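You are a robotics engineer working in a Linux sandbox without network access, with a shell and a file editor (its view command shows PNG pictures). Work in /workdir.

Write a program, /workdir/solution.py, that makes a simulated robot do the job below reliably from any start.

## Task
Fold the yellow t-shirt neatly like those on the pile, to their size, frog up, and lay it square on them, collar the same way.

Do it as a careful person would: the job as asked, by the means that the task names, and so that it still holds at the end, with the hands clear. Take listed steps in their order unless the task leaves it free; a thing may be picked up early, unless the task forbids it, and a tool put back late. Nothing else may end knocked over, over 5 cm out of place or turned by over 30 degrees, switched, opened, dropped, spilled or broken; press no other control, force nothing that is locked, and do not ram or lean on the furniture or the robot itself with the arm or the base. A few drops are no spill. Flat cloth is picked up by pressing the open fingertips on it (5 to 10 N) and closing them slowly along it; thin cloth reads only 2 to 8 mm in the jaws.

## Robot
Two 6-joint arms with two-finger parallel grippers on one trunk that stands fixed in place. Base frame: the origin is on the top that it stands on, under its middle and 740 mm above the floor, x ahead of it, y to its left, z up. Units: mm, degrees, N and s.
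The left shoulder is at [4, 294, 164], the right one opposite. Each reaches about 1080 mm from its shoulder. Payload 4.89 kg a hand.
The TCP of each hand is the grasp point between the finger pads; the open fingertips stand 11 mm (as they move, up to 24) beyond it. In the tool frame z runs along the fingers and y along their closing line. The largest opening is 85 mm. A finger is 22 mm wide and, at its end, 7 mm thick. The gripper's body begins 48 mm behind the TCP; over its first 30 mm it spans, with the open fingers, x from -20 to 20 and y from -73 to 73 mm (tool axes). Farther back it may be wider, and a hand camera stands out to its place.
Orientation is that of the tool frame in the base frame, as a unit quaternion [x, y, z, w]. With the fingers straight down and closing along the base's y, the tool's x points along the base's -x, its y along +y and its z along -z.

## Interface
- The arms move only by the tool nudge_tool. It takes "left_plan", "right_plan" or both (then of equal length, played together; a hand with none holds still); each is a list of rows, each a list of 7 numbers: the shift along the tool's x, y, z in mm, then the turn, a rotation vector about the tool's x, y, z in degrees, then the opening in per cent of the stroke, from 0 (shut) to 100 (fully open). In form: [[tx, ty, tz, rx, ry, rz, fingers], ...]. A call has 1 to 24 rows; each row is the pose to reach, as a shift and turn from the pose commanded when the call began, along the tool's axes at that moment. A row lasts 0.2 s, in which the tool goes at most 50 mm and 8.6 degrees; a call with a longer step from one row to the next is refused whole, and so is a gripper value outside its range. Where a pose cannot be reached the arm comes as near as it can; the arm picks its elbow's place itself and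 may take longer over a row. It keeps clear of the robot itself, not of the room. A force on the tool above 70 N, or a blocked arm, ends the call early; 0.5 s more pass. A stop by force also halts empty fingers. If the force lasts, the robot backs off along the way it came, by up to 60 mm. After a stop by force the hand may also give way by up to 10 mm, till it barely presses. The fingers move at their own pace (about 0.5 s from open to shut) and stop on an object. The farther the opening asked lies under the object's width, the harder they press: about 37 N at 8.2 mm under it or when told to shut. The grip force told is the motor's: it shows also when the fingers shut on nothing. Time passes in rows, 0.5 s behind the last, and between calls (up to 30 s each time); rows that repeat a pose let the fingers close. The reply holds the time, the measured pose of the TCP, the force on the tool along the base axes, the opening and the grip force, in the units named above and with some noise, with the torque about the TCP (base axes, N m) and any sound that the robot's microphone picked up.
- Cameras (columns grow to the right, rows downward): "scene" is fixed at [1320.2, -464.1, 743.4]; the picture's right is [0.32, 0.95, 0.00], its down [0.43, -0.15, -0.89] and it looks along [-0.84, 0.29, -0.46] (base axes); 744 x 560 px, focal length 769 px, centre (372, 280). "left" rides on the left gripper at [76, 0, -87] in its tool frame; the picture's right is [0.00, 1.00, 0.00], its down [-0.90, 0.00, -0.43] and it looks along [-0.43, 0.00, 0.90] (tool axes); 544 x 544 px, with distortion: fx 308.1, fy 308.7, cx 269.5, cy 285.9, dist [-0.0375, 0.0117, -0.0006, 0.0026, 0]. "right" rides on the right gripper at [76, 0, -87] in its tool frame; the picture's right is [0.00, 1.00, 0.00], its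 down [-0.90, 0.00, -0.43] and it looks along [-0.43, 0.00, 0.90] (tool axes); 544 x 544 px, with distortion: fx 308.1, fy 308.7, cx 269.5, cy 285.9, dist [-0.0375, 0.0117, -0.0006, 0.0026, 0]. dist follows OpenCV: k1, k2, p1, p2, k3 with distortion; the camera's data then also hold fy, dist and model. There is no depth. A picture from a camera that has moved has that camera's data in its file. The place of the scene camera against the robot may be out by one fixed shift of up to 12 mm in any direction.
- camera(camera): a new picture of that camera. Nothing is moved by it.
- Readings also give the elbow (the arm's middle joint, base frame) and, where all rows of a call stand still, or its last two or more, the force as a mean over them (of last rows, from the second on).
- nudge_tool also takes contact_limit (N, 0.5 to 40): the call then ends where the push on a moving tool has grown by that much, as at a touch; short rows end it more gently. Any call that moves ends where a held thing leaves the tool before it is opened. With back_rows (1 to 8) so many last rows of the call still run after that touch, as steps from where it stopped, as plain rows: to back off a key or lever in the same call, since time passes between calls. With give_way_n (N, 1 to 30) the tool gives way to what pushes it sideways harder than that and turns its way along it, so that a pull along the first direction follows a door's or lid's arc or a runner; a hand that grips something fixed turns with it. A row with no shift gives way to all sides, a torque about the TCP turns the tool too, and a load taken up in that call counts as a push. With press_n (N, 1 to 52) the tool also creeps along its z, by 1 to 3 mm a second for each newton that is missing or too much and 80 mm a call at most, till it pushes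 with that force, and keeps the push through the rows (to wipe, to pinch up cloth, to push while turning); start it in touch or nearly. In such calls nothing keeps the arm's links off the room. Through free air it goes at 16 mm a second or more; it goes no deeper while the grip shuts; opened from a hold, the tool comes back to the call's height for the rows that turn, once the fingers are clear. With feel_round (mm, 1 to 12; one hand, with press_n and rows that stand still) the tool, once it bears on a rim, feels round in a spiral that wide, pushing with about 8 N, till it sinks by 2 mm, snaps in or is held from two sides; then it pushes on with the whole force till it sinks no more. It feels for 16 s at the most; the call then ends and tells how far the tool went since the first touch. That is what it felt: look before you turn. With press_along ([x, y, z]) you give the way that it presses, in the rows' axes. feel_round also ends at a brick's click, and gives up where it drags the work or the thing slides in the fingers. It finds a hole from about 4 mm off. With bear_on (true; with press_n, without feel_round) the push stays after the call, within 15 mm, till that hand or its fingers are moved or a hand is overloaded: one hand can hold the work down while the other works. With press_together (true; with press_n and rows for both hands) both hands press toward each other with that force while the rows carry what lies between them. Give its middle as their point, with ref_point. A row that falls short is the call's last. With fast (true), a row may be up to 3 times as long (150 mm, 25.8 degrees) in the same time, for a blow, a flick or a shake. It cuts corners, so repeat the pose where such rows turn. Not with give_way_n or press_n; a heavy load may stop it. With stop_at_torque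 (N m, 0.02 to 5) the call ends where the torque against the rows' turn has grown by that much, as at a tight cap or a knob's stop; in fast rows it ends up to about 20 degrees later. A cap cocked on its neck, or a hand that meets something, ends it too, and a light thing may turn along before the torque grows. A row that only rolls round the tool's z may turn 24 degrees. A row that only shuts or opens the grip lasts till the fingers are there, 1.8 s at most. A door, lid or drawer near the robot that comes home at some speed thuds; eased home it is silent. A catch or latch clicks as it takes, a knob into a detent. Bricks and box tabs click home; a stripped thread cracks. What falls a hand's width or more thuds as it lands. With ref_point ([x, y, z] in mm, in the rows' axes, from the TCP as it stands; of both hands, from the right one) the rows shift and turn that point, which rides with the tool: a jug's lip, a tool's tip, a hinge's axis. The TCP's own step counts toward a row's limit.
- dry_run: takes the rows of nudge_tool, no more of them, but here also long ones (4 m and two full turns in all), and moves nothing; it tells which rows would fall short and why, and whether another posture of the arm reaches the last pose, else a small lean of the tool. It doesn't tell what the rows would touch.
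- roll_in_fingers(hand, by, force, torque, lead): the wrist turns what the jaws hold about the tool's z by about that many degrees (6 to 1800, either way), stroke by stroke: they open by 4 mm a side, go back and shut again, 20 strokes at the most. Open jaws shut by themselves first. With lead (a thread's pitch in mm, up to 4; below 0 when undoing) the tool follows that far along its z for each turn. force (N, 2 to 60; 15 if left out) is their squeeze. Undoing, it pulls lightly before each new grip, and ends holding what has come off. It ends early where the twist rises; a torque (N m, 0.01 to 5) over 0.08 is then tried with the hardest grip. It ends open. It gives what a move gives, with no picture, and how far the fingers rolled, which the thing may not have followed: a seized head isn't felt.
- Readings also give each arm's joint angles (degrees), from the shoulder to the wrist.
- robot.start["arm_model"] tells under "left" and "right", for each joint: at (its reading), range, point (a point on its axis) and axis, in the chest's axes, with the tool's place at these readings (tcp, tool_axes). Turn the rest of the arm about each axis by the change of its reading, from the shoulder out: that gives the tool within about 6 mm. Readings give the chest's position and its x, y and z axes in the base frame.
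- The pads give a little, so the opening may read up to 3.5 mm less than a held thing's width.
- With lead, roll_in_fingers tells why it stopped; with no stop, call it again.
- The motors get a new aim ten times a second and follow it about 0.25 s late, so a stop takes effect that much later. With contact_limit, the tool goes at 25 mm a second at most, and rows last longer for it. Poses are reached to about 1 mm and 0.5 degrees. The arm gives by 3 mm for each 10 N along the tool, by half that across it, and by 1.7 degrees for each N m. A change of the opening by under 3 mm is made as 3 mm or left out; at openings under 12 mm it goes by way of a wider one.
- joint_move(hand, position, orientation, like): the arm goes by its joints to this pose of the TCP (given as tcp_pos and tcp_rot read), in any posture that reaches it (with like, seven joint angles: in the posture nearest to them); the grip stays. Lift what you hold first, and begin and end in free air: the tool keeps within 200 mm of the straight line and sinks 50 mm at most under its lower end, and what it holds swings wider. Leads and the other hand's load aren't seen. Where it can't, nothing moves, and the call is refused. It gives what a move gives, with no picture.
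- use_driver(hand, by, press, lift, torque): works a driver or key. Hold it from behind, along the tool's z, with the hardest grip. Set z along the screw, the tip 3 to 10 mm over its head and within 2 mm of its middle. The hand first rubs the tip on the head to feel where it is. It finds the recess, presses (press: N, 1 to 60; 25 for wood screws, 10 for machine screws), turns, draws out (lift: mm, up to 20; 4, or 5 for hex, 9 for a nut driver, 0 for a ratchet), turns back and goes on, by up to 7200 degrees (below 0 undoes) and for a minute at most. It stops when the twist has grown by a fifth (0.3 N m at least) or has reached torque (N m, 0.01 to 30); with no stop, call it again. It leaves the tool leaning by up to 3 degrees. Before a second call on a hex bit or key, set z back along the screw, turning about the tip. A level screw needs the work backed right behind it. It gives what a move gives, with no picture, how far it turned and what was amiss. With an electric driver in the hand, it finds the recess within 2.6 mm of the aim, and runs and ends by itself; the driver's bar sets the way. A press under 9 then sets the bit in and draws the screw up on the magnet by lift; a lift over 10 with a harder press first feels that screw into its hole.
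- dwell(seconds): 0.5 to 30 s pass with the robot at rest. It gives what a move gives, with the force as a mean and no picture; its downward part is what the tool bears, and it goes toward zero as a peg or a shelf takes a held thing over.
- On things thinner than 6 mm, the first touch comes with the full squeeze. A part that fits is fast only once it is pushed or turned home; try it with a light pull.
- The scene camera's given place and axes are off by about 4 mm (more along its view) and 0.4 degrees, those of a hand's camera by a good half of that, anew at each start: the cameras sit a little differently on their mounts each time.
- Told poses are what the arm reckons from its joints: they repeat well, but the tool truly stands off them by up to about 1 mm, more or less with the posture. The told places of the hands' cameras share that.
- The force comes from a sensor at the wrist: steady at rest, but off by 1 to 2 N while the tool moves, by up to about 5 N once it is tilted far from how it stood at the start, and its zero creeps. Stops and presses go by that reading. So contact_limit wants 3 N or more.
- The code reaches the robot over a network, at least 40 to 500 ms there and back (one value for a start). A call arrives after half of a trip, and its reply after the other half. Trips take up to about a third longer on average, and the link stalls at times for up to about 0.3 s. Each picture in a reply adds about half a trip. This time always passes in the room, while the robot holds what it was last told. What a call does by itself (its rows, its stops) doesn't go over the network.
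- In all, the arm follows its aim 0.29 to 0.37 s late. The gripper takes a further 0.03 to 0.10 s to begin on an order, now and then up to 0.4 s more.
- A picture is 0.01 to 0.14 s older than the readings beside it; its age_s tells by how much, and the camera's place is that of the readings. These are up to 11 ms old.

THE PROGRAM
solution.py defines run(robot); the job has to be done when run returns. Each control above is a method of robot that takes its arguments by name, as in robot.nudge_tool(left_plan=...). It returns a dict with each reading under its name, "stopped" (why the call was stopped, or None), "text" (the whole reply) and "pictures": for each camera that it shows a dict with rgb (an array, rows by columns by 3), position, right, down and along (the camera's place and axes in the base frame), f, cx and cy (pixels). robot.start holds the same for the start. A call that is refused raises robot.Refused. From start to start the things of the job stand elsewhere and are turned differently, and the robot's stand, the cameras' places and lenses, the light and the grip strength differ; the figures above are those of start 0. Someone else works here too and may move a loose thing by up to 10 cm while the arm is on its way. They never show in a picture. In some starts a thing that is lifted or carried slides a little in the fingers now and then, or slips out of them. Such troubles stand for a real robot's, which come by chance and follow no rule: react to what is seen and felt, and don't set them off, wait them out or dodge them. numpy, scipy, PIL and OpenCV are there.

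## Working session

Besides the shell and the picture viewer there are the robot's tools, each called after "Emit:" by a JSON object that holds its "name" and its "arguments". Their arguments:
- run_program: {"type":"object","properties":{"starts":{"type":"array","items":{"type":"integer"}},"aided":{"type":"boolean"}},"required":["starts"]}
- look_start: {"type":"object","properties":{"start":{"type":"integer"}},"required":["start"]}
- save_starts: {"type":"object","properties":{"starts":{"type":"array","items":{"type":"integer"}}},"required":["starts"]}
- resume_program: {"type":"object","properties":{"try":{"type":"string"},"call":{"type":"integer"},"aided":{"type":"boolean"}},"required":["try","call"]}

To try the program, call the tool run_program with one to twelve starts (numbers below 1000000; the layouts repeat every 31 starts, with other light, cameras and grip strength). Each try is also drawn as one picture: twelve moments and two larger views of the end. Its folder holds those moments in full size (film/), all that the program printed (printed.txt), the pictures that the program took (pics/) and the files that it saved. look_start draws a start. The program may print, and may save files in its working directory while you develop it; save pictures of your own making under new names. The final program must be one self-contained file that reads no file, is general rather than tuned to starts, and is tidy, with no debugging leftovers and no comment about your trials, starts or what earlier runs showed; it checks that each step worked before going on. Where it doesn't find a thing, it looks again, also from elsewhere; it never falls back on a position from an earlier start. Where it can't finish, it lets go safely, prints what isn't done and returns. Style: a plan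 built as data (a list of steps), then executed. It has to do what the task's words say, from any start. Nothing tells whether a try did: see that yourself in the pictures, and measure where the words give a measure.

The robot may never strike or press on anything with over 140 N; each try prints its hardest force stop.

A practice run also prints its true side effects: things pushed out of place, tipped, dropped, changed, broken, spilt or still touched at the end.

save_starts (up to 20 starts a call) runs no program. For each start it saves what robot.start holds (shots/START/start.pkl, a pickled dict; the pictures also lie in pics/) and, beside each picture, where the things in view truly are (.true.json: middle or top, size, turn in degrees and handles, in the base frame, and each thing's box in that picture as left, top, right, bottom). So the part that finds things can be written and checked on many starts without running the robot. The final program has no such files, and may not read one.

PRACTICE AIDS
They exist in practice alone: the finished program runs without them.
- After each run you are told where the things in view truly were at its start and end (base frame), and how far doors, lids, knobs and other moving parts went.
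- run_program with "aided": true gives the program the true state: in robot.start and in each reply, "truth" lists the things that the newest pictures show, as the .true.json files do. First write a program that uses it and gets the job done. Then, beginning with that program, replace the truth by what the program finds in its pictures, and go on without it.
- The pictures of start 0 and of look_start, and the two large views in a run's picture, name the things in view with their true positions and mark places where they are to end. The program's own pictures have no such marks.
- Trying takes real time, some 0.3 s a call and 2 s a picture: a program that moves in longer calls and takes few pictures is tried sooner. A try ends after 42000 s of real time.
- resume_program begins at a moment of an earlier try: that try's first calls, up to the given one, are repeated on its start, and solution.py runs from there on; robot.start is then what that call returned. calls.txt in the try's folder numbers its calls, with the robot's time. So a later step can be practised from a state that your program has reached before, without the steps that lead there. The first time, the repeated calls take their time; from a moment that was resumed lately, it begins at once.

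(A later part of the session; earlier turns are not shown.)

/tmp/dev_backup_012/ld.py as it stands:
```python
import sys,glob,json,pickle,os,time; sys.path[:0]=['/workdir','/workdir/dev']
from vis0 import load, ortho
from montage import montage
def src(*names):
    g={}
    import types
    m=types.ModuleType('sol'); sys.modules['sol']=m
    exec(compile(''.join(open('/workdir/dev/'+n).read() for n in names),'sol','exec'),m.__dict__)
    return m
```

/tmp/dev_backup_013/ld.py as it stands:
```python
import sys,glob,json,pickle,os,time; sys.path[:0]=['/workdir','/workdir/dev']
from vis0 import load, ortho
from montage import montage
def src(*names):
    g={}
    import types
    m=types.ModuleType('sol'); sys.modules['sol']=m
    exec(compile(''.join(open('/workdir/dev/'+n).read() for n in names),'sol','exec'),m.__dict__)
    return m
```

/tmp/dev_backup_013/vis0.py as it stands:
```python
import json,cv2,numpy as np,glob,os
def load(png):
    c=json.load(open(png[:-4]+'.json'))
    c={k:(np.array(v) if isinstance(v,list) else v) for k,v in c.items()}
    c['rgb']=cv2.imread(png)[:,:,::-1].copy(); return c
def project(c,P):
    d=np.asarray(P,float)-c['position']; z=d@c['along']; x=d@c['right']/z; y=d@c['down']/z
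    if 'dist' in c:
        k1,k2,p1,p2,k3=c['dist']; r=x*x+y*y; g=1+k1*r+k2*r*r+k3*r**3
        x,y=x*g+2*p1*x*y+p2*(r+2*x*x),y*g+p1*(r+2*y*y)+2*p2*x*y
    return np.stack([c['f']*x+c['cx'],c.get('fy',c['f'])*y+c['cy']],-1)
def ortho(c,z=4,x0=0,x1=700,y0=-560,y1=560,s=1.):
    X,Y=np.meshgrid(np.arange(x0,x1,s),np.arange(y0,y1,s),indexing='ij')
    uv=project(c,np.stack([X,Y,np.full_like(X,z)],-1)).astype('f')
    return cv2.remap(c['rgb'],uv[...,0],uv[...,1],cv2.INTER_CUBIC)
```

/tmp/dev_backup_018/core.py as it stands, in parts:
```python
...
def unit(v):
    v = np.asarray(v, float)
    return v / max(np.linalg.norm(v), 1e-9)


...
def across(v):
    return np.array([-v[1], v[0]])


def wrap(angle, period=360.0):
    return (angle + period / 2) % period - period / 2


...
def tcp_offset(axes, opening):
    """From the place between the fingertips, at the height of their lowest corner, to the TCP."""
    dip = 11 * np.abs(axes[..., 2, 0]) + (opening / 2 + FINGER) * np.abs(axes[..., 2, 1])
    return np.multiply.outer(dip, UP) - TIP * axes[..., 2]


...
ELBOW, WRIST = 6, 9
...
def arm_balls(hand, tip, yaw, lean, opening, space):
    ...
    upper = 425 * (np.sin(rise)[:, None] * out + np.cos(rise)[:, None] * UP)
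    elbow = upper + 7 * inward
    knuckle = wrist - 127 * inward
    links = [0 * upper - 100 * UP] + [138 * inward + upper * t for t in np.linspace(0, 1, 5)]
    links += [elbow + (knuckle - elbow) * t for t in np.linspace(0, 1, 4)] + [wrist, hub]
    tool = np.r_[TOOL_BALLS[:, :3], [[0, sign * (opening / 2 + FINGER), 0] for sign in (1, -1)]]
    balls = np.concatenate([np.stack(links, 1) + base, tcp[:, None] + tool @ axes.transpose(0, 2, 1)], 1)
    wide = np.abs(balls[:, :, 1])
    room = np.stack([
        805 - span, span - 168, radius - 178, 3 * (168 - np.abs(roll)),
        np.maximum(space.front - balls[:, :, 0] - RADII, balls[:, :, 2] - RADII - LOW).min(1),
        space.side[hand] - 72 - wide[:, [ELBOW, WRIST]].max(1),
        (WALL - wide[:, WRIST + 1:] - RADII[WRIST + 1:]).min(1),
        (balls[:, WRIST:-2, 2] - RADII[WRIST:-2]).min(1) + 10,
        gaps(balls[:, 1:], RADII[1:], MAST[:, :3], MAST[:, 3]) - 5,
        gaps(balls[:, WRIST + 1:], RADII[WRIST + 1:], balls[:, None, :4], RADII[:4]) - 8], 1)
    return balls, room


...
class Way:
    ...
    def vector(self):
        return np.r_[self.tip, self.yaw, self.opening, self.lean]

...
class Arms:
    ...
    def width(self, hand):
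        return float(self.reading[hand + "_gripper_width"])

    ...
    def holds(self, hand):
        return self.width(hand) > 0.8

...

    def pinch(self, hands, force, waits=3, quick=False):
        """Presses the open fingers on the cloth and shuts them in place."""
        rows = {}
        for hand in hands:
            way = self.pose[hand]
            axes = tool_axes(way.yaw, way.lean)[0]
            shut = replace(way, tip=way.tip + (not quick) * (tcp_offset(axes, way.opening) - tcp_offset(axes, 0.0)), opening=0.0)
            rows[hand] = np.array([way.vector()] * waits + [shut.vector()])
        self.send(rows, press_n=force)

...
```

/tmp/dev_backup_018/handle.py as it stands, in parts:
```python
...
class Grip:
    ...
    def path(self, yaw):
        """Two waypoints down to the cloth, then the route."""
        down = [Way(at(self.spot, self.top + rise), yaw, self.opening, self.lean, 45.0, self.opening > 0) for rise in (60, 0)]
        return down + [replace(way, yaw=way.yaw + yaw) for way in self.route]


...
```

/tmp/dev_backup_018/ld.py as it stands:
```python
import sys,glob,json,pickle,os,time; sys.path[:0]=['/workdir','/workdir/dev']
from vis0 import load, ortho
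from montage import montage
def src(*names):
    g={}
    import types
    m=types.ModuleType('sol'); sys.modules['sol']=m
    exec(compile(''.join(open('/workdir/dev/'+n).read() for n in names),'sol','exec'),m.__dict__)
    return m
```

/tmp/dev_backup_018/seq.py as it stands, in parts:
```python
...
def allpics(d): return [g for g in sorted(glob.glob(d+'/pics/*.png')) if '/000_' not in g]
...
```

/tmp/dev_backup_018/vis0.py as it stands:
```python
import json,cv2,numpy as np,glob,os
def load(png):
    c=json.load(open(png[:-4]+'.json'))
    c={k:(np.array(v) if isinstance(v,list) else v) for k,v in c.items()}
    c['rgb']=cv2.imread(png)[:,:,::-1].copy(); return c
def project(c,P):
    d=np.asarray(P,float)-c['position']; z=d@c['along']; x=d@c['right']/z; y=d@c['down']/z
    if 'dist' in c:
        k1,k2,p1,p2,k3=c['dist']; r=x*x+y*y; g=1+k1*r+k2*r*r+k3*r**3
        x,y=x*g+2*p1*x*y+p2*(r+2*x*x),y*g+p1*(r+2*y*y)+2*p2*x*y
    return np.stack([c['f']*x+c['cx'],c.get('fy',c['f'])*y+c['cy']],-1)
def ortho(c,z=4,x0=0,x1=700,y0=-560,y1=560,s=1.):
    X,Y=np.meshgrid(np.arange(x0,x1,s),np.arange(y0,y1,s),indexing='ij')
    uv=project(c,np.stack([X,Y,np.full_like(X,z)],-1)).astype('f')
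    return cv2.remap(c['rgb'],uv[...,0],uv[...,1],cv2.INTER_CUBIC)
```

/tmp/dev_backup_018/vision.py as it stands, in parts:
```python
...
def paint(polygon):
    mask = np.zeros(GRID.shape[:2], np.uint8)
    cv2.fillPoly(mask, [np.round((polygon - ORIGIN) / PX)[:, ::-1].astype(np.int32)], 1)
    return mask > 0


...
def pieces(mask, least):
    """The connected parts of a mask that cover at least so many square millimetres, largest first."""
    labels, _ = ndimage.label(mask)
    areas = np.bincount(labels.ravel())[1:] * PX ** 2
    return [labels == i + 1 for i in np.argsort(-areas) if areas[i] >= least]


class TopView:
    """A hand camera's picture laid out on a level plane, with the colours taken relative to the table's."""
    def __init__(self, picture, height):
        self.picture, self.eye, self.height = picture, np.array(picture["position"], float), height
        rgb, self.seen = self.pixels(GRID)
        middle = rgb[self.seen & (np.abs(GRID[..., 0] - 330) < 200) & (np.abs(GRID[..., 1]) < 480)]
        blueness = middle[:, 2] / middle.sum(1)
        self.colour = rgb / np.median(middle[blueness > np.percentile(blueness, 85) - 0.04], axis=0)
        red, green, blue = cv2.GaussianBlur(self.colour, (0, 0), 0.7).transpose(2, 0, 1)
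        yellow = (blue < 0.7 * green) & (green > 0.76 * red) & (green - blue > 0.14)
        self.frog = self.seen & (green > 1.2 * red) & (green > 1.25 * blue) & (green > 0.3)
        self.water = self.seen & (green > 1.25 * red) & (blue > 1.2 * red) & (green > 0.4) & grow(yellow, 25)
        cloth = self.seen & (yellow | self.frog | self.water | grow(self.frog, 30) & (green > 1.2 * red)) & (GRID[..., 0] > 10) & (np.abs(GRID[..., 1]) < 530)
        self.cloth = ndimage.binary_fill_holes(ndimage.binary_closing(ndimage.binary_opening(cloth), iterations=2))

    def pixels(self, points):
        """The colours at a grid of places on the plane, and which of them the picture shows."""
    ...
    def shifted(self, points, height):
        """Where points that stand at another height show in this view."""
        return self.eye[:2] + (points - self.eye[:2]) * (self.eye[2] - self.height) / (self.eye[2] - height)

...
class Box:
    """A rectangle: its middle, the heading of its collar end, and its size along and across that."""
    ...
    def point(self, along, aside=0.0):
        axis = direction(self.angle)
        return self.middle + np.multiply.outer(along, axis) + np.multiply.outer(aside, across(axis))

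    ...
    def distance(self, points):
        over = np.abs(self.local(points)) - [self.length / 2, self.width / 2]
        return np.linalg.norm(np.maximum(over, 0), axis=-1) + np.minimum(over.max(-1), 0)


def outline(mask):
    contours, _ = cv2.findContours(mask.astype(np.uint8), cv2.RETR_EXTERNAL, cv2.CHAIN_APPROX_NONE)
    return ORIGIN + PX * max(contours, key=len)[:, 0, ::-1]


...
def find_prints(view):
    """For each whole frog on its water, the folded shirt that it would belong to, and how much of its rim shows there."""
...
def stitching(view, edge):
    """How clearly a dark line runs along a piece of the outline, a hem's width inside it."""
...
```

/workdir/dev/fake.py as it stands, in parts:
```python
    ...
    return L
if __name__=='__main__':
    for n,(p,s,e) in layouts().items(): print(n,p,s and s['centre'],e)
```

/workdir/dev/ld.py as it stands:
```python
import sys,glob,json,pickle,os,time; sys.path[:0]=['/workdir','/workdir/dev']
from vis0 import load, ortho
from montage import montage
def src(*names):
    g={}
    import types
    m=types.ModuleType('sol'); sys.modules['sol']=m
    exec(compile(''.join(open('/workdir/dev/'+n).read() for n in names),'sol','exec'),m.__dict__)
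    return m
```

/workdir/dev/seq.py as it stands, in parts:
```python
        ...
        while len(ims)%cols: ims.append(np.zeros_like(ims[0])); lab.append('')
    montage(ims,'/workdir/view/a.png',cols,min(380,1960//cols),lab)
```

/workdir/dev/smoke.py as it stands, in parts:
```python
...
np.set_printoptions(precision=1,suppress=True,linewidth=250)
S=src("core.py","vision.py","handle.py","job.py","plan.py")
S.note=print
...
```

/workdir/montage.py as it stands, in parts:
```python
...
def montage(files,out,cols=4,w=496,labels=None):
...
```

```bash
cd /workdir && cat > /tmp/m.py <<'E'
import sys; sys.path.insert(0,'/workdir/dev')
from ld import *
import cv2, numpy as np
ims=[];lab=[]
for g in sys.argv[2:]:
    im=cv2.imread(g)
    if 'scene' in g:
        hsv=cv2.cvtColor(im,cv2.COLOR_BGR2HSV); m=(hsv[...,0]>18)&(hsv[...,0]<35)&(hsv[...,1]>130); m[:120]=0
        r,c=np.nonzero(m); r,c=int(np.clip(np.median(r),130,430)),int(np.clip(np.median(c),130,614))
        im=cv2.resize(im[r-130:r+130,c-130:c+130],(520,520),interpolation=cv2.INTER_CUBIC)
    ims.append(im); lab.append(g[5:].replace('pics/',''))
montage(ims,'/workdir/view/a.png',int(sys.argv[1]),min(520,1950//int(sys.argv[1])),lab)
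E
cp /tmp/m.py dev/crop.py; python3 dev/crop.py 5 runs/008_start0/pics/{106,111}_scene.png runs/008_start5/pics/{107,112}_scene.png runs/008_start22/pics/117_scene.png runs/010_start27/pics/0{75,80,87}_scene.png runs/011_start27/pics/0{85,92}_scene.png; grep -A12 "^packet" runs/008_start0/log.txt runs/008_start5/log.txt runs/010_start27/log.txt -h | cut -c1-200 | grep -v pic
```

```text
packet Box(middle=array([486.9, -21.4]), angle=-9.955547180700279, length=np.float64(216.64063412362617), width=np.float64(157.0063310843959), height=20.0)
take cost 1837 room 8 {'left': (array([413.7,  48.8]), -100), 'right': (array([394.1, -62.5]), 80)}
#76 t=230.2 (+5.8) real=24 rows=16  
      left tip [413.9  48.9  20.9] yaw -100 lean [0.8 5. ] F [-0.3, 0.0, -0.1] w 32.0 gf 0.1
      right tip [394.4 -63.   23.7] yaw 80 lean [ -3.7 -19.6] F [-0.9, -1.0, -0.8] w 31.6 gf 0.1
#77 t=233.7 (+3.5) real=132 rows=4 {'press_n': 7.0} 
      left tip [414.1  47.3   8.1] yaw -100 lean [0.7 5.1] F [-1.8, 0.5, 7.2] w 2.0 gf 36.6
      right tip [395.2 -57.7  12.3] yaw 80 lean [ -3.8 -19.5] F [-1.3, -2.2, 5.2] w 2.8 gf 36.7
#78 t=238.6 (+4.9) real=229 rows=19  
      left tip [192.8 282.8 276.4] yaw -58 lean [ 8.8 -0. ] F [0.3, -0.1, -0.3] w 2.0 gf 36.8
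      right tip [252.8 186.5 280.2] yaw 122 lean [  9.3 -26.9] F [-1.4, -0.8, -3.0] w 2.8 gf 36.4
#80 t=243.7 (+5.1) real=129 rows=21  
--
packet Box(middle=array([ 443.5, -120.7]), angle=-8.368646037116065, length=np.float64(207.677532933431), width=np.float64(161.92133037084668), height=20.0)
take cost 364 room 9 {'left': (array([ 350.6, -107. ]), 82)}
#76 t=256.7 (+6.4) real=26 rows=16  
      left tip [ 351.4 -106.7   26.1] yaw 81 lean [-45.2   1.9] F [1.8, -1.3, 2.7] w 49.7 gf 0.1
      right tip [ 476.6 -170.2  478.3] yaw 0 lean [12.  -0.1] F [0.6, 0.2, -0.1] w 84.8 gf 0.0
#77 t=259.3 (+2.6) real=61 rows=5 {'press_n': 7.0} 
      left tip [ 355.7 -107.1    7.3] yaw 82 lean [-45.7   1.6] F [2.7, -2.0, 11.3] w 5.7 gf 40.7
#78 t=264.5 (+5.2) real=151 rows=21  
      left tip [278.9 289.9 264.8] yaw 82 lean [-0.1  0.2] F [0.3, -0.7, -0.6] w 5.1 gf 40.8
#80 t=270.3 (+5.8) real=128 rows=21  
      left tip [507.8 258.8 139.2] yaw 82 lean [18.   0.2] F [-0.1, 0.1, -0.8] w 30.0 gf 0.0
#81 t=273.4 (+3.1) real=9 rows=11  
--
packet -14.863363164712762 (np.float64(117.00780971916083), np.float64(-86.19167658355038)) 218.66309466703763
take 1 room 14 {'left': (array([435.2,  -5.4]), 36), 'right': (array([ 405.8, -182.1]), 126)}
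#36 t=160.5 (+8.4) real=24 rows=20  
      left tip [434.1  -3.8  17.6] yaw 35 lean [-14.4  20.3] F [0.0, 0.7, -0.4] w 51.5 gf 0.0
      right tip [ 408.  -180.7   17.7] yaw 125 lean [-20.5 -14.4] F [-0.2, 0.1, 0.9] w 51.5 gf 0.1
#37 t=163.0 (+2.5) real=76 rows=4 {'press_n': 7.0} 
      left tip [436.1  -7.    4.1] yaw 35 lean [-14.6  20.6] F [0.2, 0.0, 7.2] w 1.9 gf 42.5
      right tip [ 410.3 -178.7    6. ] yaw 126 lean [-20.8 -14.8] F [0.0, -0.1, 7.9] w 2.8 gf 41.9
#38 t=167.1 (+4.1) real=128 rows=14  
      left tip [582.7 -29.7 293.9] yaw 35 lean [ 0.3 -0. ] F [-0.3, -1.3, -0.4] w 1.9 gf 41.9
      right tip [ 551.5 -208.7  294. ] yaw 125 lean [-0.4 -0.2] F [0.3, 1.2, -1.1] w 2.5 gf 41.3
#40 t=173.0 (+5.9) real=135 rows=19  
```

View /workdir/view/a.png

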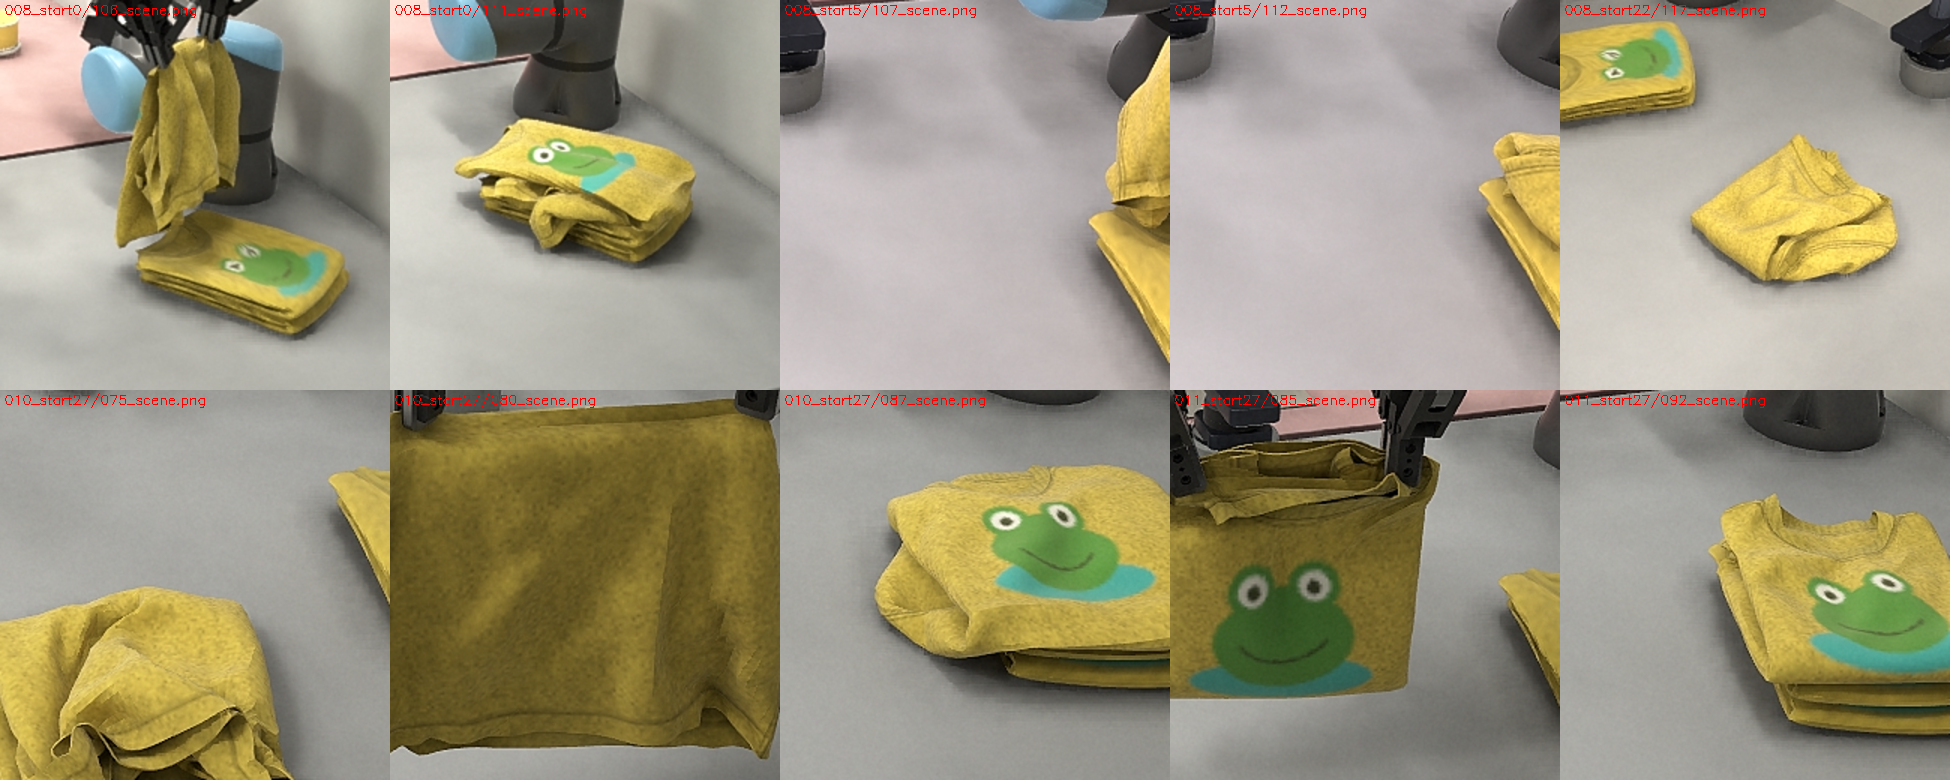

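```bash
cd /workdir && cat > dev/ends.py <<'E'
# collects (run, pile box, top pictures after laying)
import sys,re; sys.path.insert(0,'/workdir/dev')
from ld import *
import numpy as np, cv2, seq
def collect(pats,S):
    out=[]
    for d in sorted(sum((glob.glob(p) for p in pats),[])):
        if not os.path.exists(d+'/log.txt'): continue
        P=[g for g in seq.allpics(d) if 'scene' not in g]; low=[g for g in P if 450<json.load(open(g[:-4]+'.json'))['position'][2]<660]
        txt=open(d+'/log.txt').read()
        if 'packet' not in txt: continue
        m=re.search(r'^pile Box\(middle=array\(\[ *(-?[\d.]+) *, *(-?[\d.]+) *\]\), angle=(?:np.float64\()?(-?[\d.]+)',txt,re.M)
        if not m: continue
        pile=S.Box(np.array([float(m[1]),float(m[2])]),float(m[3]),214,182); hand='left' if pile.middle[1]>0 else 'right'
        n=len(re.findall(r'pic '+hand,txt[txt.rindex('packet'):]))
        G=[g for g in P if hand in g]
        if n: out.append((d,pile,G[-n-1],G[-n:]))
    return out
if __name__=='__main__':
    S=src('core.py','vision.py')
    for d,p,ref,G in collect(['runs/01*'],S): print(d,p.middle,round(p.angle),ref[-14:],[g[-14:] for g in G])
E
python3 dev/ends.py
```

```text
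runs/010_start27 [416.3 206.1] 165 s/073_left.png ['s/085_left.png']
runs/013_start31 [303.5 284.4] -145 s/072_left.png ['s/083_left.png', 's/090_left.png']
runs/013_start34 [348.1 296.4] 160 s/070_left.png ['s/079_left.png']
runs/013_start38 [219.1 208.1] 154 s/115_left.png ['s/125_left.png']
runs/013_start40 [462.4 182.7] -181 s/063_left.png ['s/073_left.png', 's/080_left.png']
runs/013_start48 [ 269.3 -216.7] 13 /084_right.png ['/094_right.png']
runs/013_start53 [ 324.3 -307.1] -31 /082_right.png ['/091_right.png']
runs/018_start62 [303.3 286.2] -144 s/072_left.png ['s/084_left.png']
runs/018_start65 [343.4 299.9] 161 s/079_left.png ['s/089_left.png', 's/092_left.png']
runs/018_start69 [215.8 212.8] 154 s/124_left.png ['s/134_left.png', 's/137_left.png']
runs/018_start75 [428.3 217.3] -149 s/067_left.png ['s/078_left.png', 's/083_left.png', 's/089_left.png', 's/095_left.png', 's/098_left.png']
runs/018_start82 [273.4 249.5] -163 s/082_left.png ['s/096_left.png']
```

```bash
cd /workdir && cat > /tmp/f.py <<'E'
import sys; sys.path.insert(0,'/workdir/dev')
from ends import *
S=src('core.py','vision.py')
items=[]
for d,p,ref,G in collect(['runs/013*','runs/018*'],S):
    items.append((ref,p,42.))
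    items+=[(g,p,58.) for g in G]
for g,p in (('runs/011_start27/pics/090_left.png',(416.3,206.1,165)),('runs/012_start27/pics/0*_left.png',(416.3,206.1,165)),('runs/014_start53/pics/*_right.png',(324.3,-307.1,-31))):
    items.append((sorted(glob.glob(g))[-1],S.Box(np.array(p[:2]),p[2],214,182),58.))
ims=[];lab=[]
for g,p,z in items:
    v=S.TopView(load(g),z)
    pr=[b for b,_ in S.find_prints(v) if p.distance(b.middle)<0]
    b=pr[0] if len(pr)==1 and abs(S.wrap(pr[0].angle-p.angle))<15 else p
    A,B=np.meshgrid(np.arange(130,-131,-1.),np.arange(115,-116,-1.),indexing='ij')
    rgb,_=v.pixels(b.point(A,B)); sh=np.log(rgb[...,:2].mean(-1))
    sm=cv2.GaussianBlur(sh,(0,0),1.5); gr=np.hypot(*np.gradient(sm))
    sc=[np.percentile(gr[(A>38)&(A<84)&(s*B>52)&(s*B<76)],95)*100 for s in (1,-1)]
    mid=np.percentile(gr[(A>30)&(A<42)&(np.abs(B)<70)],95)*100
    im=rgb[...,::-1].clip(0,255).astype('u1').copy()
    for s in (1,-1): cv2.rectangle(im,(115-s*52,130-84),(115-s*76,130-38),(255,0,0),1)
    ims.append(im); lab.append('%s/%s %.1f %.1f %.1f'%(g.split('start')[1].split('/')[0],g.split('/')[-1][:3],*sc,mid))
montage(ims,'view/a.png',8,244,lab)
E
python3 /tmp/f.py
```

```text
(no output)
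```

View /workdir/view/a.png

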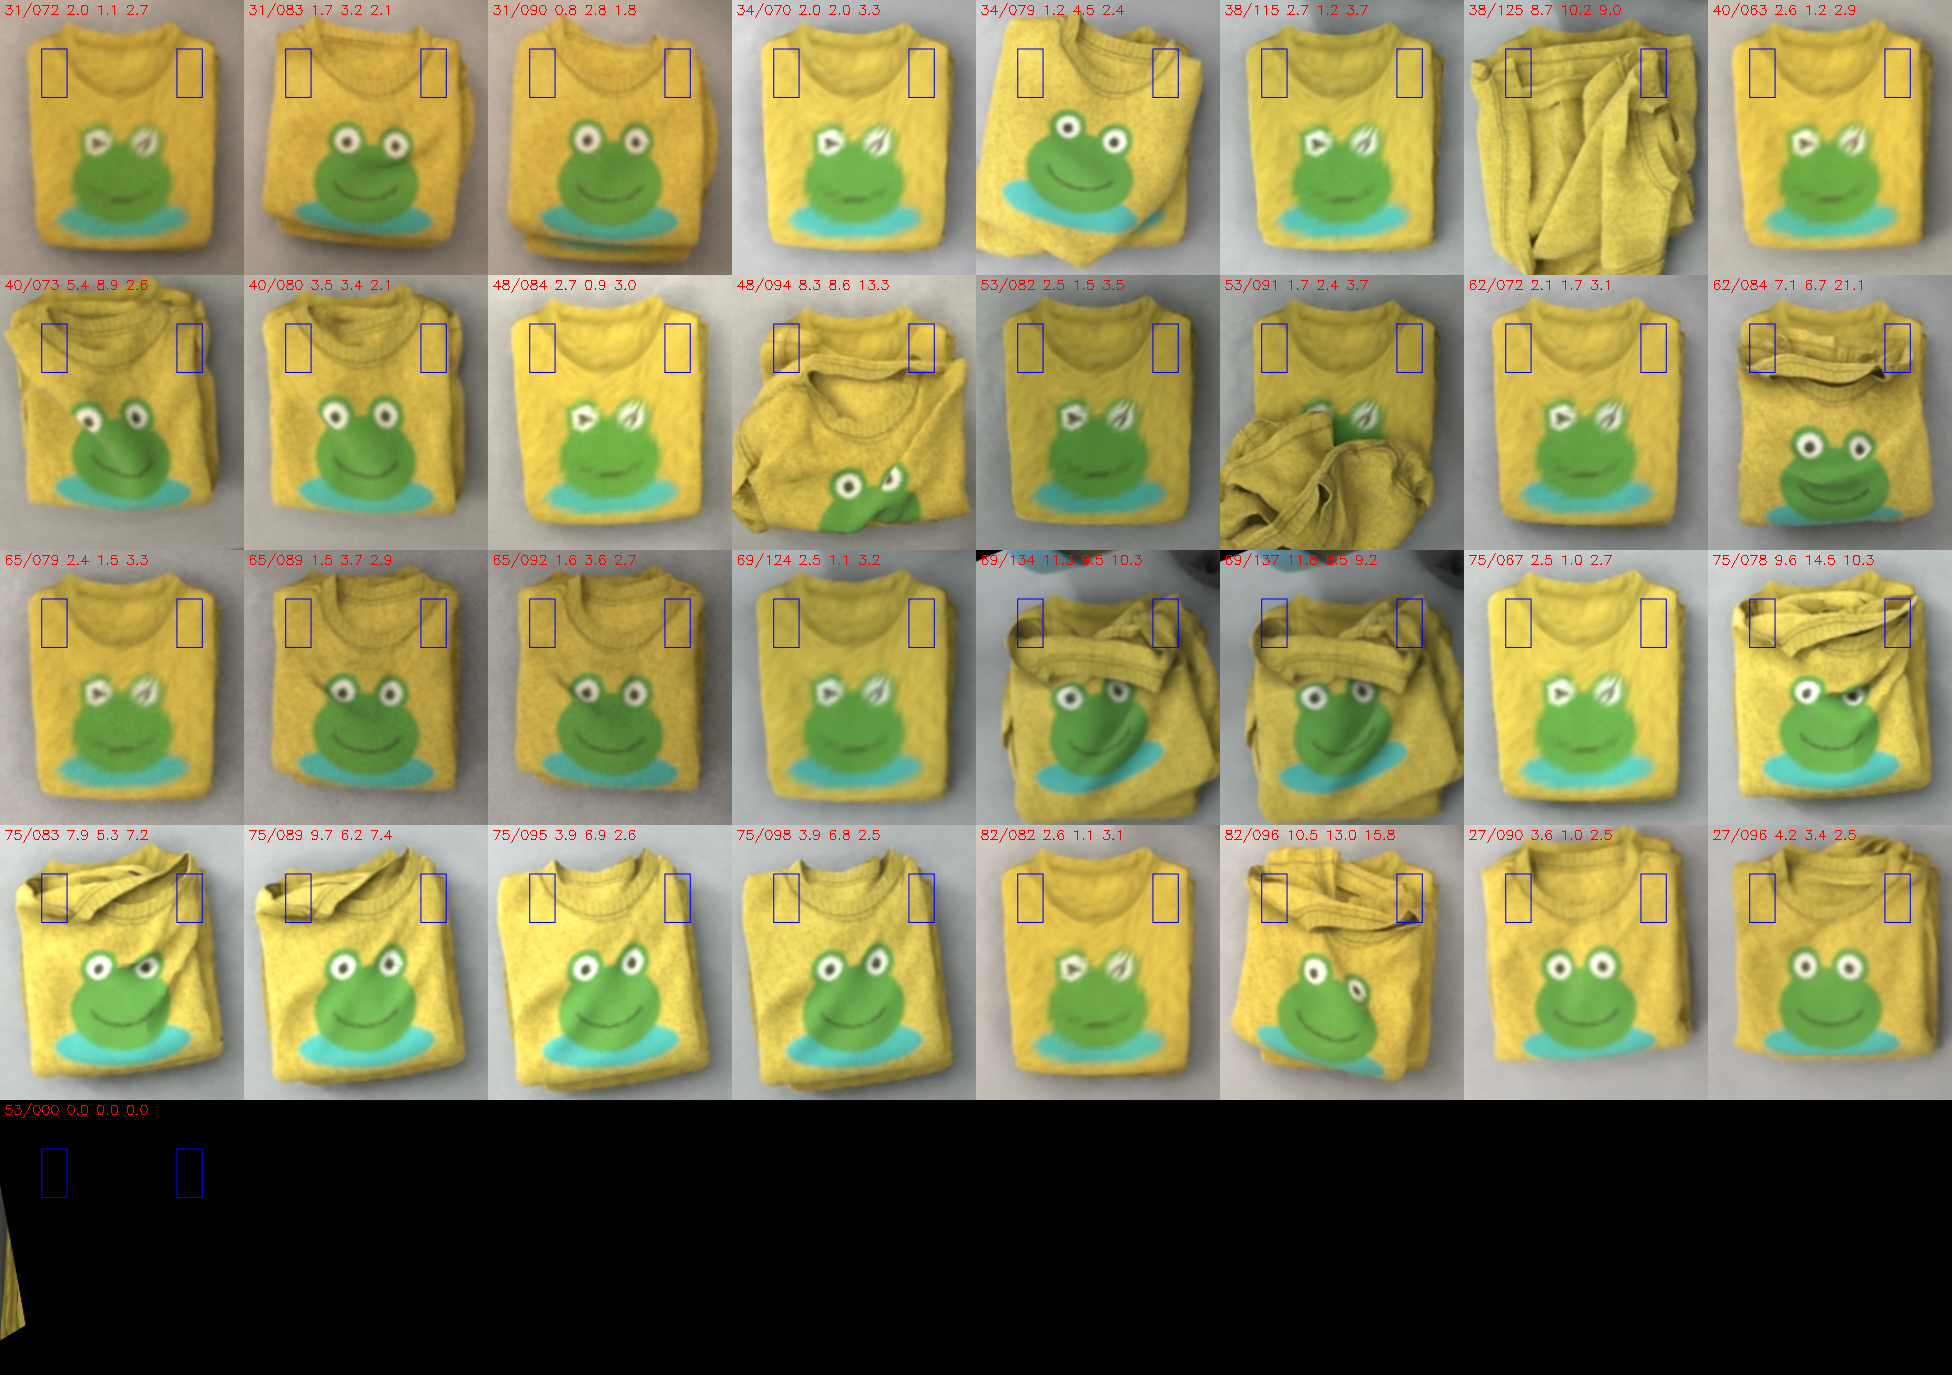

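```bash
cd /workdir && cp -r dev /tmp/dev_backup_018b && python3 - <<'E'
import re
def sub(f,a,b):
    s=open(f).read(); assert s.count(a)==1,(f,a,s.count(a)); open(f,'w').write(s.replace(a,b))
c='dev/core.py'
sub(c,"""        space.side[hand] - 72 - wide[:, [ELBOW, WRIST]].max(1),
""","""        np.minimum(to_wall, 2 * to_wall),
""")
sub(c,"""    room = np.stack([
        805""","""    to_wall = space.side[hand] - np.maximum(wide[:, ELBOW] + 18 + np.abs(out[:, :2]) @ [34, 62], wide[:, WRIST] + 72)
    room = np.stack([
        805""")
sub(c,"self.width(hand) > 0.8","self.width(hand) > 1.45")
sub(c,"""    def pinch(self, hands, force, waits=3, quick=False):""","""    def pinch(self, hands, force):""")
sub(c,"""            shut = replace(way, tip=way.tip + (not quick) * (tcp_offset(axes, way.opening) - tcp_offset(axes, 0.0)), opening=0.0)
            rows[hand] = np.array([way.vector()] * waits + [shut.vector()])""","""            shut = replace(way, tip=way.tip + tcp_offset(axes, way.opening) - tcp_offset(axes, 0.0), opening=0.0)
            rows[hand] = np.array([way.vector()] * 3 + [shut.vector()])""")
E
grep -h -A2 "press_n" runs/018_start*/log.txt | grep -o "w [0-9.]* gf [0-9.]*" | awk '{print $2, $4}' | sort -n | head -40 | tr '\n' ';'
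```

```text
0.0 30.6;0.8 41.9;1.2 1.2;1.6 38.7;1.9 41.2;2.0 35.3;2.0 38.7;2.0 39.0;2.0 39.6;2.0 41.4;2.0 45.8;2.1 41.7;2.1 42.1;2.1 42.2;2.2 5.8;2.3 15.2;2.3 36.7;2.3 41.0;2.4 4.0;2.4 45.4;2.7 11.4;2.7 38.8;2.7 45.5;2.7 6.4;2.8 34.7;2.9 5.2;2.9 6.6;3.1 3.4;3.1 34.9;3.1 38.4;3.1 38.6;3.1 41.6;3.1 41.7;3.1 41.8;3.1 42.1;3.2 11.3;3.2 12.1;3.2 12.5;3.2 34.8;3.2 41.2;
```

```bash
cd /workdir && cat > /tmp/h.py <<'E'
import sys,re; sys.path.insert(0,'/workdir/dev')
from ld import *
import numpy as np, cv2, seq
np.set_printoptions(precision=0,suppress=True,linewidth=200)
S=src('core.py','vision.py')
def shirt(d,g):
    txt=open(d+'/log.txt').read()
    m=re.search(r'^pile Box\(middle=array\(\[ *(-?[\d.]+) *, *(-?[\d.]+) *\]\), angle=(?:np.float64\()?(-?[\d.]+)',txt,re.M)
    pile=S.Box(np.array([float(m[1]),float(m[2])]),float(m[3]),214,182)
    v=S.TopView(load(g),4.); corners=pile.corners(10)
    shape=np.concatenate([v.shifted(corners,z) for z in (0,42)])
    b=v.cloth&~S.paint(cv2.convexHull(shape.astype('f'))[:,0])
    return v,next(iter(S.pieces(S.ndimage.binary_opening(b,iterations=2),4000)),None)
if __name__=='__main__':
  for d,n in (('63',43),('63',107),('69',62),('69',72),('69',81),('64',27),('64',39)):
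    d='runs/018_start'+d; g=glob.glob(f'{d}/pics/{n:03d}_*.png')[0]; v,mask=shirt(d,g)
    rim=S.outline(mask); count=len(rim)
    back, ahead = (np.roll(rim, k, 0) - rim for k in (10, -10))
    bend = S.wrap(np.degrees(np.arctan2(ahead[:, 1], ahead[:, 0]) - np.arctan2(-back[:, 1], -back[:, 0])))
    corners = np.flatnonzero((bend > 40) & (bend + np.arange(count) * 1e-6 == S.ndimage.maximum_filter1d(bend + np.arange(count) * 1e-6, 21, mode="wrap")))
    print(g,[(rim[i],round(bend[i])) for i in corners])
    for i,j in S.itertools.permutations(corners,2):
        edge, chord = np.roll(rim, -i, 0)[:(j - i) % count + 1], rim[j] - rim[i]
        dev=np.abs((edge - rim[i]) @ S.across(S.unit(chord))).max()
        if 240<np.linalg.norm(chord)<345 and dev<40: print('   ',rim[i],rim[j],round(np.linalg.norm(chord)),round(dev),round(S.stitching(v,edge),3))
E
cp /tmp/h.py dev/masks.py; python3 dev/masks.py
```

```text
runs/018_start63/pics/043_left.png [(array([224., -30.]), 97), (array([264., -50.]), 43), (array([372., -80.]), 55), (array([624., -46.]), 58), (array([642.,   2.]), 95), (array([616., 268.]), 59), (array([308., 228.]), 63), (array([264.,  30.]), 61)]
    [372. -80.] [624. -46.] 254 17 0.014
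    [624. -46.] [616. 268.] 314 21 0.01
    [642.   2.] [616. 268.] 267 27 0.01
    [616. 268.] [308. 228.] 311 18 -0.021
runs/018_start63/pics/107_left.png [(array([ 282., -104.]), 55), (array([ 640., -116.]), 58), (array([596., 232.]), 92), (array([544., 192.]), 63), (array([296., 154.]), 73)]
    [544. 192.] [296. 154.] 251 34 0.007
    [296. 154.] [ 282. -104.] 258 11 0.097
runs/018_start69/pics/062_right.png [(array([238., -18.]), 72), (array([ 252., -270.]), 79), (array([ 504., -308.]), 70), (array([498., 134.]), 65), (array([412., 146.]), 48), (array([302., 112.]), 42), (array([242.,  86.]), 58), (array([198.,  48.]), 70)]
    [238. -18.] [ 252. -270.] 252 32 0.006
    [ 252. -270.] [ 504. -308.] 255 4 0.127
    [498. 134.] [242.  86.] 260 28 0.006
    [498. 134.] [198.  48.] 312 36 0.01
runs/018_start69/pics/072_right.png [(array([ 508., -328.]), 113), (array([510., 150.]), 105), (array([354., 142.]), 74), (array([282., -66.]), 64), (array([ 248., -188.]), 79)]
    [ 248. -188.] [ 508. -328.] 295 12 0.119
runs/018_start69/pics/081_right.png [(array([  68., -140.]), 77), (array([ 252., -336.]), 48), (array([ 288., -324.]), 42), (array([ 320., -274.]), 43), (array([332., 110.]), 114), (array([290.,  92.]), 47), (array([216.,  96.]), 60), (array([170.,  76.]), 90)]
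    [  68. -140.] [ 252. -336.] 269 17 0.131
    [216.  96.] [  68. -140.] 279 28 0.007
runs/018_start64/pics/027_left.png [(array([300., -84.]), 74), (array([ 396., -100.]), 75), (array([ 634., -164.]), 96), (array([640., 200.]), 53), (array([628., 230.]), 80), (array([350., 138.]), 59)]
    [ 396. -100.] [ 634. -164.] 246 38 -0.005
    [640. 200.] [350. 138.] 297 36 -0.006
    [628. 230.] [350. 138.] 293 19 0.001
runs/018_start64/pics/039_left.png [(array([346.,  80.]), 42), (array([ 388., -178.]), 73), (array([ 564., -220.]), 74), (array([ 596., -204.]), 63), (array([598., 222.]), 101), (array([518., 232.]), 53), (array([322., 120.]), 70)]
```

```bash
cd /workdir && grep -H "^flat?" runs/013*/log.txt runs/018*/log.txt | sed 's/np.float64//g; s/runs.//; s/.log.txt//; s/Box(middle=array//' | sed -E 's/([0-9]\.[0-9])[0-9]+/\1/g' | cut -c1-170; grep -h "^body Box" runs/018*/log.txt | sed 's/np.float64//g; s/Box(middle=array//' | sed -E 's/([0-9]\.[0-9])[0-9]+/\1/g' | cut -c1-95
```

```text
013_start31:flat? ([422.4, -18.7]), angle=(0.5), length=(436.0), width=(319.2)) off 3.6 sleeves -248.3 213.6
013_start32:flat? ([373.1,  72.2]), angle=(-180.5), length=(412.4), width=(290.6)) off 4.9 sleeves -179.1 171.0
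013_start32:flat? ([390.6,  82.3]), angle=(178.0), length=(409.9), width=(299.9)) off 9.6 sleeves -178.8 182.1
013_start32:flat? ([392.8,  77.6]), angle=(-178.9), length=(414.3), width=(282.1)) off 10.9 sleeves -165.9 162.3
013_start33:flat? ([416.7,  33.2]), angle=(-177.8), length=(410.6), width=(313.1)) off 5.4 sleeves -196.5 202.4
013_start33:flat? ([404.9,  46.5]), angle=(179.8), length=(407.5), width=(310.4)) off 5.6 sleeves -197.4 204.7
013_start33:flat? ([408. ,  34.1]), angle=(-178.2), length=(412.3), width=(317.6)) off 4.8 sleeves -231.2 214.5
013_start34:flat? ([417.5, -31.7]), angle=(-0.0), length=(429.3), width=(317.8)) off 8.9 sleeves -214.2 243.7
013_start38:flat? ([340. , -97.7]), angle=(-0.4), length=(394.2), width=(280.4)) off 3.5 sleeves -223.6 170.5
013_start38:flat? ([335.7, -93.7]), angle=(1.8), length=(404.7), width=(303.5)) off 2.5 sleeves -196.8 183.4
013_start38:flat? ([346.8, -94. ]), angle=(-0.7), length=(428.0), width=(298.5)) off 3.2 sleeves -197.3 184.7
013_start40:flat? ([ 416.9, -152.7]), angle=(-15.2), length=(435.5), width=(311.4)) off 3.3 sleeves -180.6 198.9
013_start48:flat? ([449.8,  78. ]), angle=(-172.1), length=(423.7), width=(307.9)) off 7.1 sleeves -165.9 183.4
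013_start51:flat? ([353.7, -32. ]), angle=(0.8), length=(411.2), width=(305.8)) off 5.7 sleeves -213.8 196.7
013_start51:flat? ([341.9, -42.6]), angle=(-3.7), length=(426.7), width=(308.8)) off 3.1 sleeves -187.4 210.9
013_start53:flat? ([414.8,  69.7]), angle=(-175.2), length=(414.6), width=(301.4)) off 6.3 sleeves -156.4 184.7
013_start53:flat? ([404.4,  77.9]), angle=(-180.0), length=(425.2), width=(301.1)) off 5.4 sleeves -176.0 183.9
013_start57:flat? ([ 323.1, -139.1]), angle=(-16.0), length=(436.4), width=(310.4)) off 3.3 sleeves -215.1 209.4
013_start61:flat? ([393.6,  47.6]), angle=(174.5), length=(412.1), width=(311.5)) off 3.0 sleeves -210.2 202.3
013_start61:flat? ([382.5,  45.7]), angle=(175.6), length=(411.0), width=(313.5)) off 3.4 sleeves -195.2 203.7
013_start61:flat? ([395. ,  50.5]), angle=(177.9), length=(403.7), width=(317.1)) off 4.7 sleeves -218.7 184.9
018_start62:flat? ([407.5,  -4.2]), angle=(-1.5), length=(432.0), width=(308.8)) off 3.4 sleeves -227.8 214.1
018_start65:flat? ([409.3, -28.4]), angle=(-1.6), length=(431.8), width=(311.0)) off 3.4 sleeves -203.0 205.6
018_start69:flat? ([326.7, -78.3]), angle=(-5.0), length=(431.9), width=(288.2)) off 3.4 sleeves -193.9 209.5
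018_start75:flat? ([408.6, -94.5]), angle=(-4.5), length=(424.9), width=(313.8)) off 7.9 sleeves -199.2 193.1
018_start82:flat? ([311.6, -50.6]), angle=(-5.8), length=(424.8), width=(310.4)) off 9.2 sleeves -185.3 214.5
body ([452. , -44.6]), angle=(2.1), length=(312.8), width=(316.4)) off 11 hem (array([292.,  96
body ([499.3,  46.7]), angle=(-88.7), length=(331.5), width=(303.8)) off 14 hem (array([352., 1
body ([455.7, 115.5]), angle=(-183.3), length=(333.1), width=(316.6)) off 15 hem None ends (arr
body ([453.2,   3.7]), angle=(3.4), length=(323.7), width=(322.4)) off 12 hem (array([282., 144
body ([427.2,  41.6]), angle=(-91.2), length=(426.7), width=(306.4)) off 8 hem (array([580., 25
body ([446.5, -33.3]), angle=(3.8), length=(310.9), width=(313.5)) off 12 hem (array([280., 102
body ([ 439.4, -124.5]), angle=(-9.0), length=(320.0), width=(316.6)) off 11 hem (array([314., 
body ([ 402.7, -163.2]), angle=(-11.2), length=(435.3), width=(311.4)) off 3 hem (array([222., 
body ([ 416.3, -164.7]), angle=(-12.2), length=(433.1), width=(315.3)) off 5 hem (array([240., 
body ([470.3, -83.2]), angle=(-3.1), length=(305.3), width=(315.6)) off 11 hem (array([332.,  7
body ([477.4,  71.5]), angle=(-92.5), length=(337.8), width=(293.5)) off 16 hem (array([350., 2
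body ([427. ,  57.5]), angle=(-90.7), length=(429.8), width=(316.6)) off 7 hem (array([584., 27
body ([444.8,  21.9]), angle=(-175.7), length=(430.6), width=(324.1)) off 5 hem (array([ 670., 
body ([432.5,  18.6]), angle=(-174.4), length=(432.0), width=(320.9)) off 5 hem (array([ 664., 
body ([422.4,  16.9]), angle=(-173.3), length=(428.4), width=(321.5)) off 4 hem (array([ 650., 
body ([468.8,  38.6]), angle=(-6.8), length=(303.5), width=(313.0)) off 17 hem (array([348., 21
body ([404.7,  40.5]), angle=(-90.2), length=(433.2), width=(311.3)) off 3 hem (array([560., 25
body ([426.9,  61.1]), angle=(-177.4), length=(415.4), width=(320.9)) off 6 hem (array([642., -
body ([426.6,  61.9]), angle=(-176.5), length=(411.8), width=(319.4)) off 6 hem (array([642., -
body ([432.7,  61.1]), angle=(-176.7), length=(410.8), width=(320.6)) off 5 hem (array([648., -
body ([462.1,  58.7]), angle=(-6.5), length=(362.0), width=(310.8)) off 24 hem (array([330., 23
body ([421.3, 106.6]), angle=(-106.4), length=(394.8), width=(313.0)) off 50 hem (array([624., 
body ([477.4, 114.3]), angle=(166.0), length=(336.4), width=(315.9)) off 63 hem (array([598., -
body ([441.7, 112.3]), angle=(171.3), length=(384.3), width=(314.8)) off 10 hem (array([596., -
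body ([466.3,  48.4]), angle=(-4.7), length=(321.1), width=(320.0)) off 13 hem (array([334., 22
```

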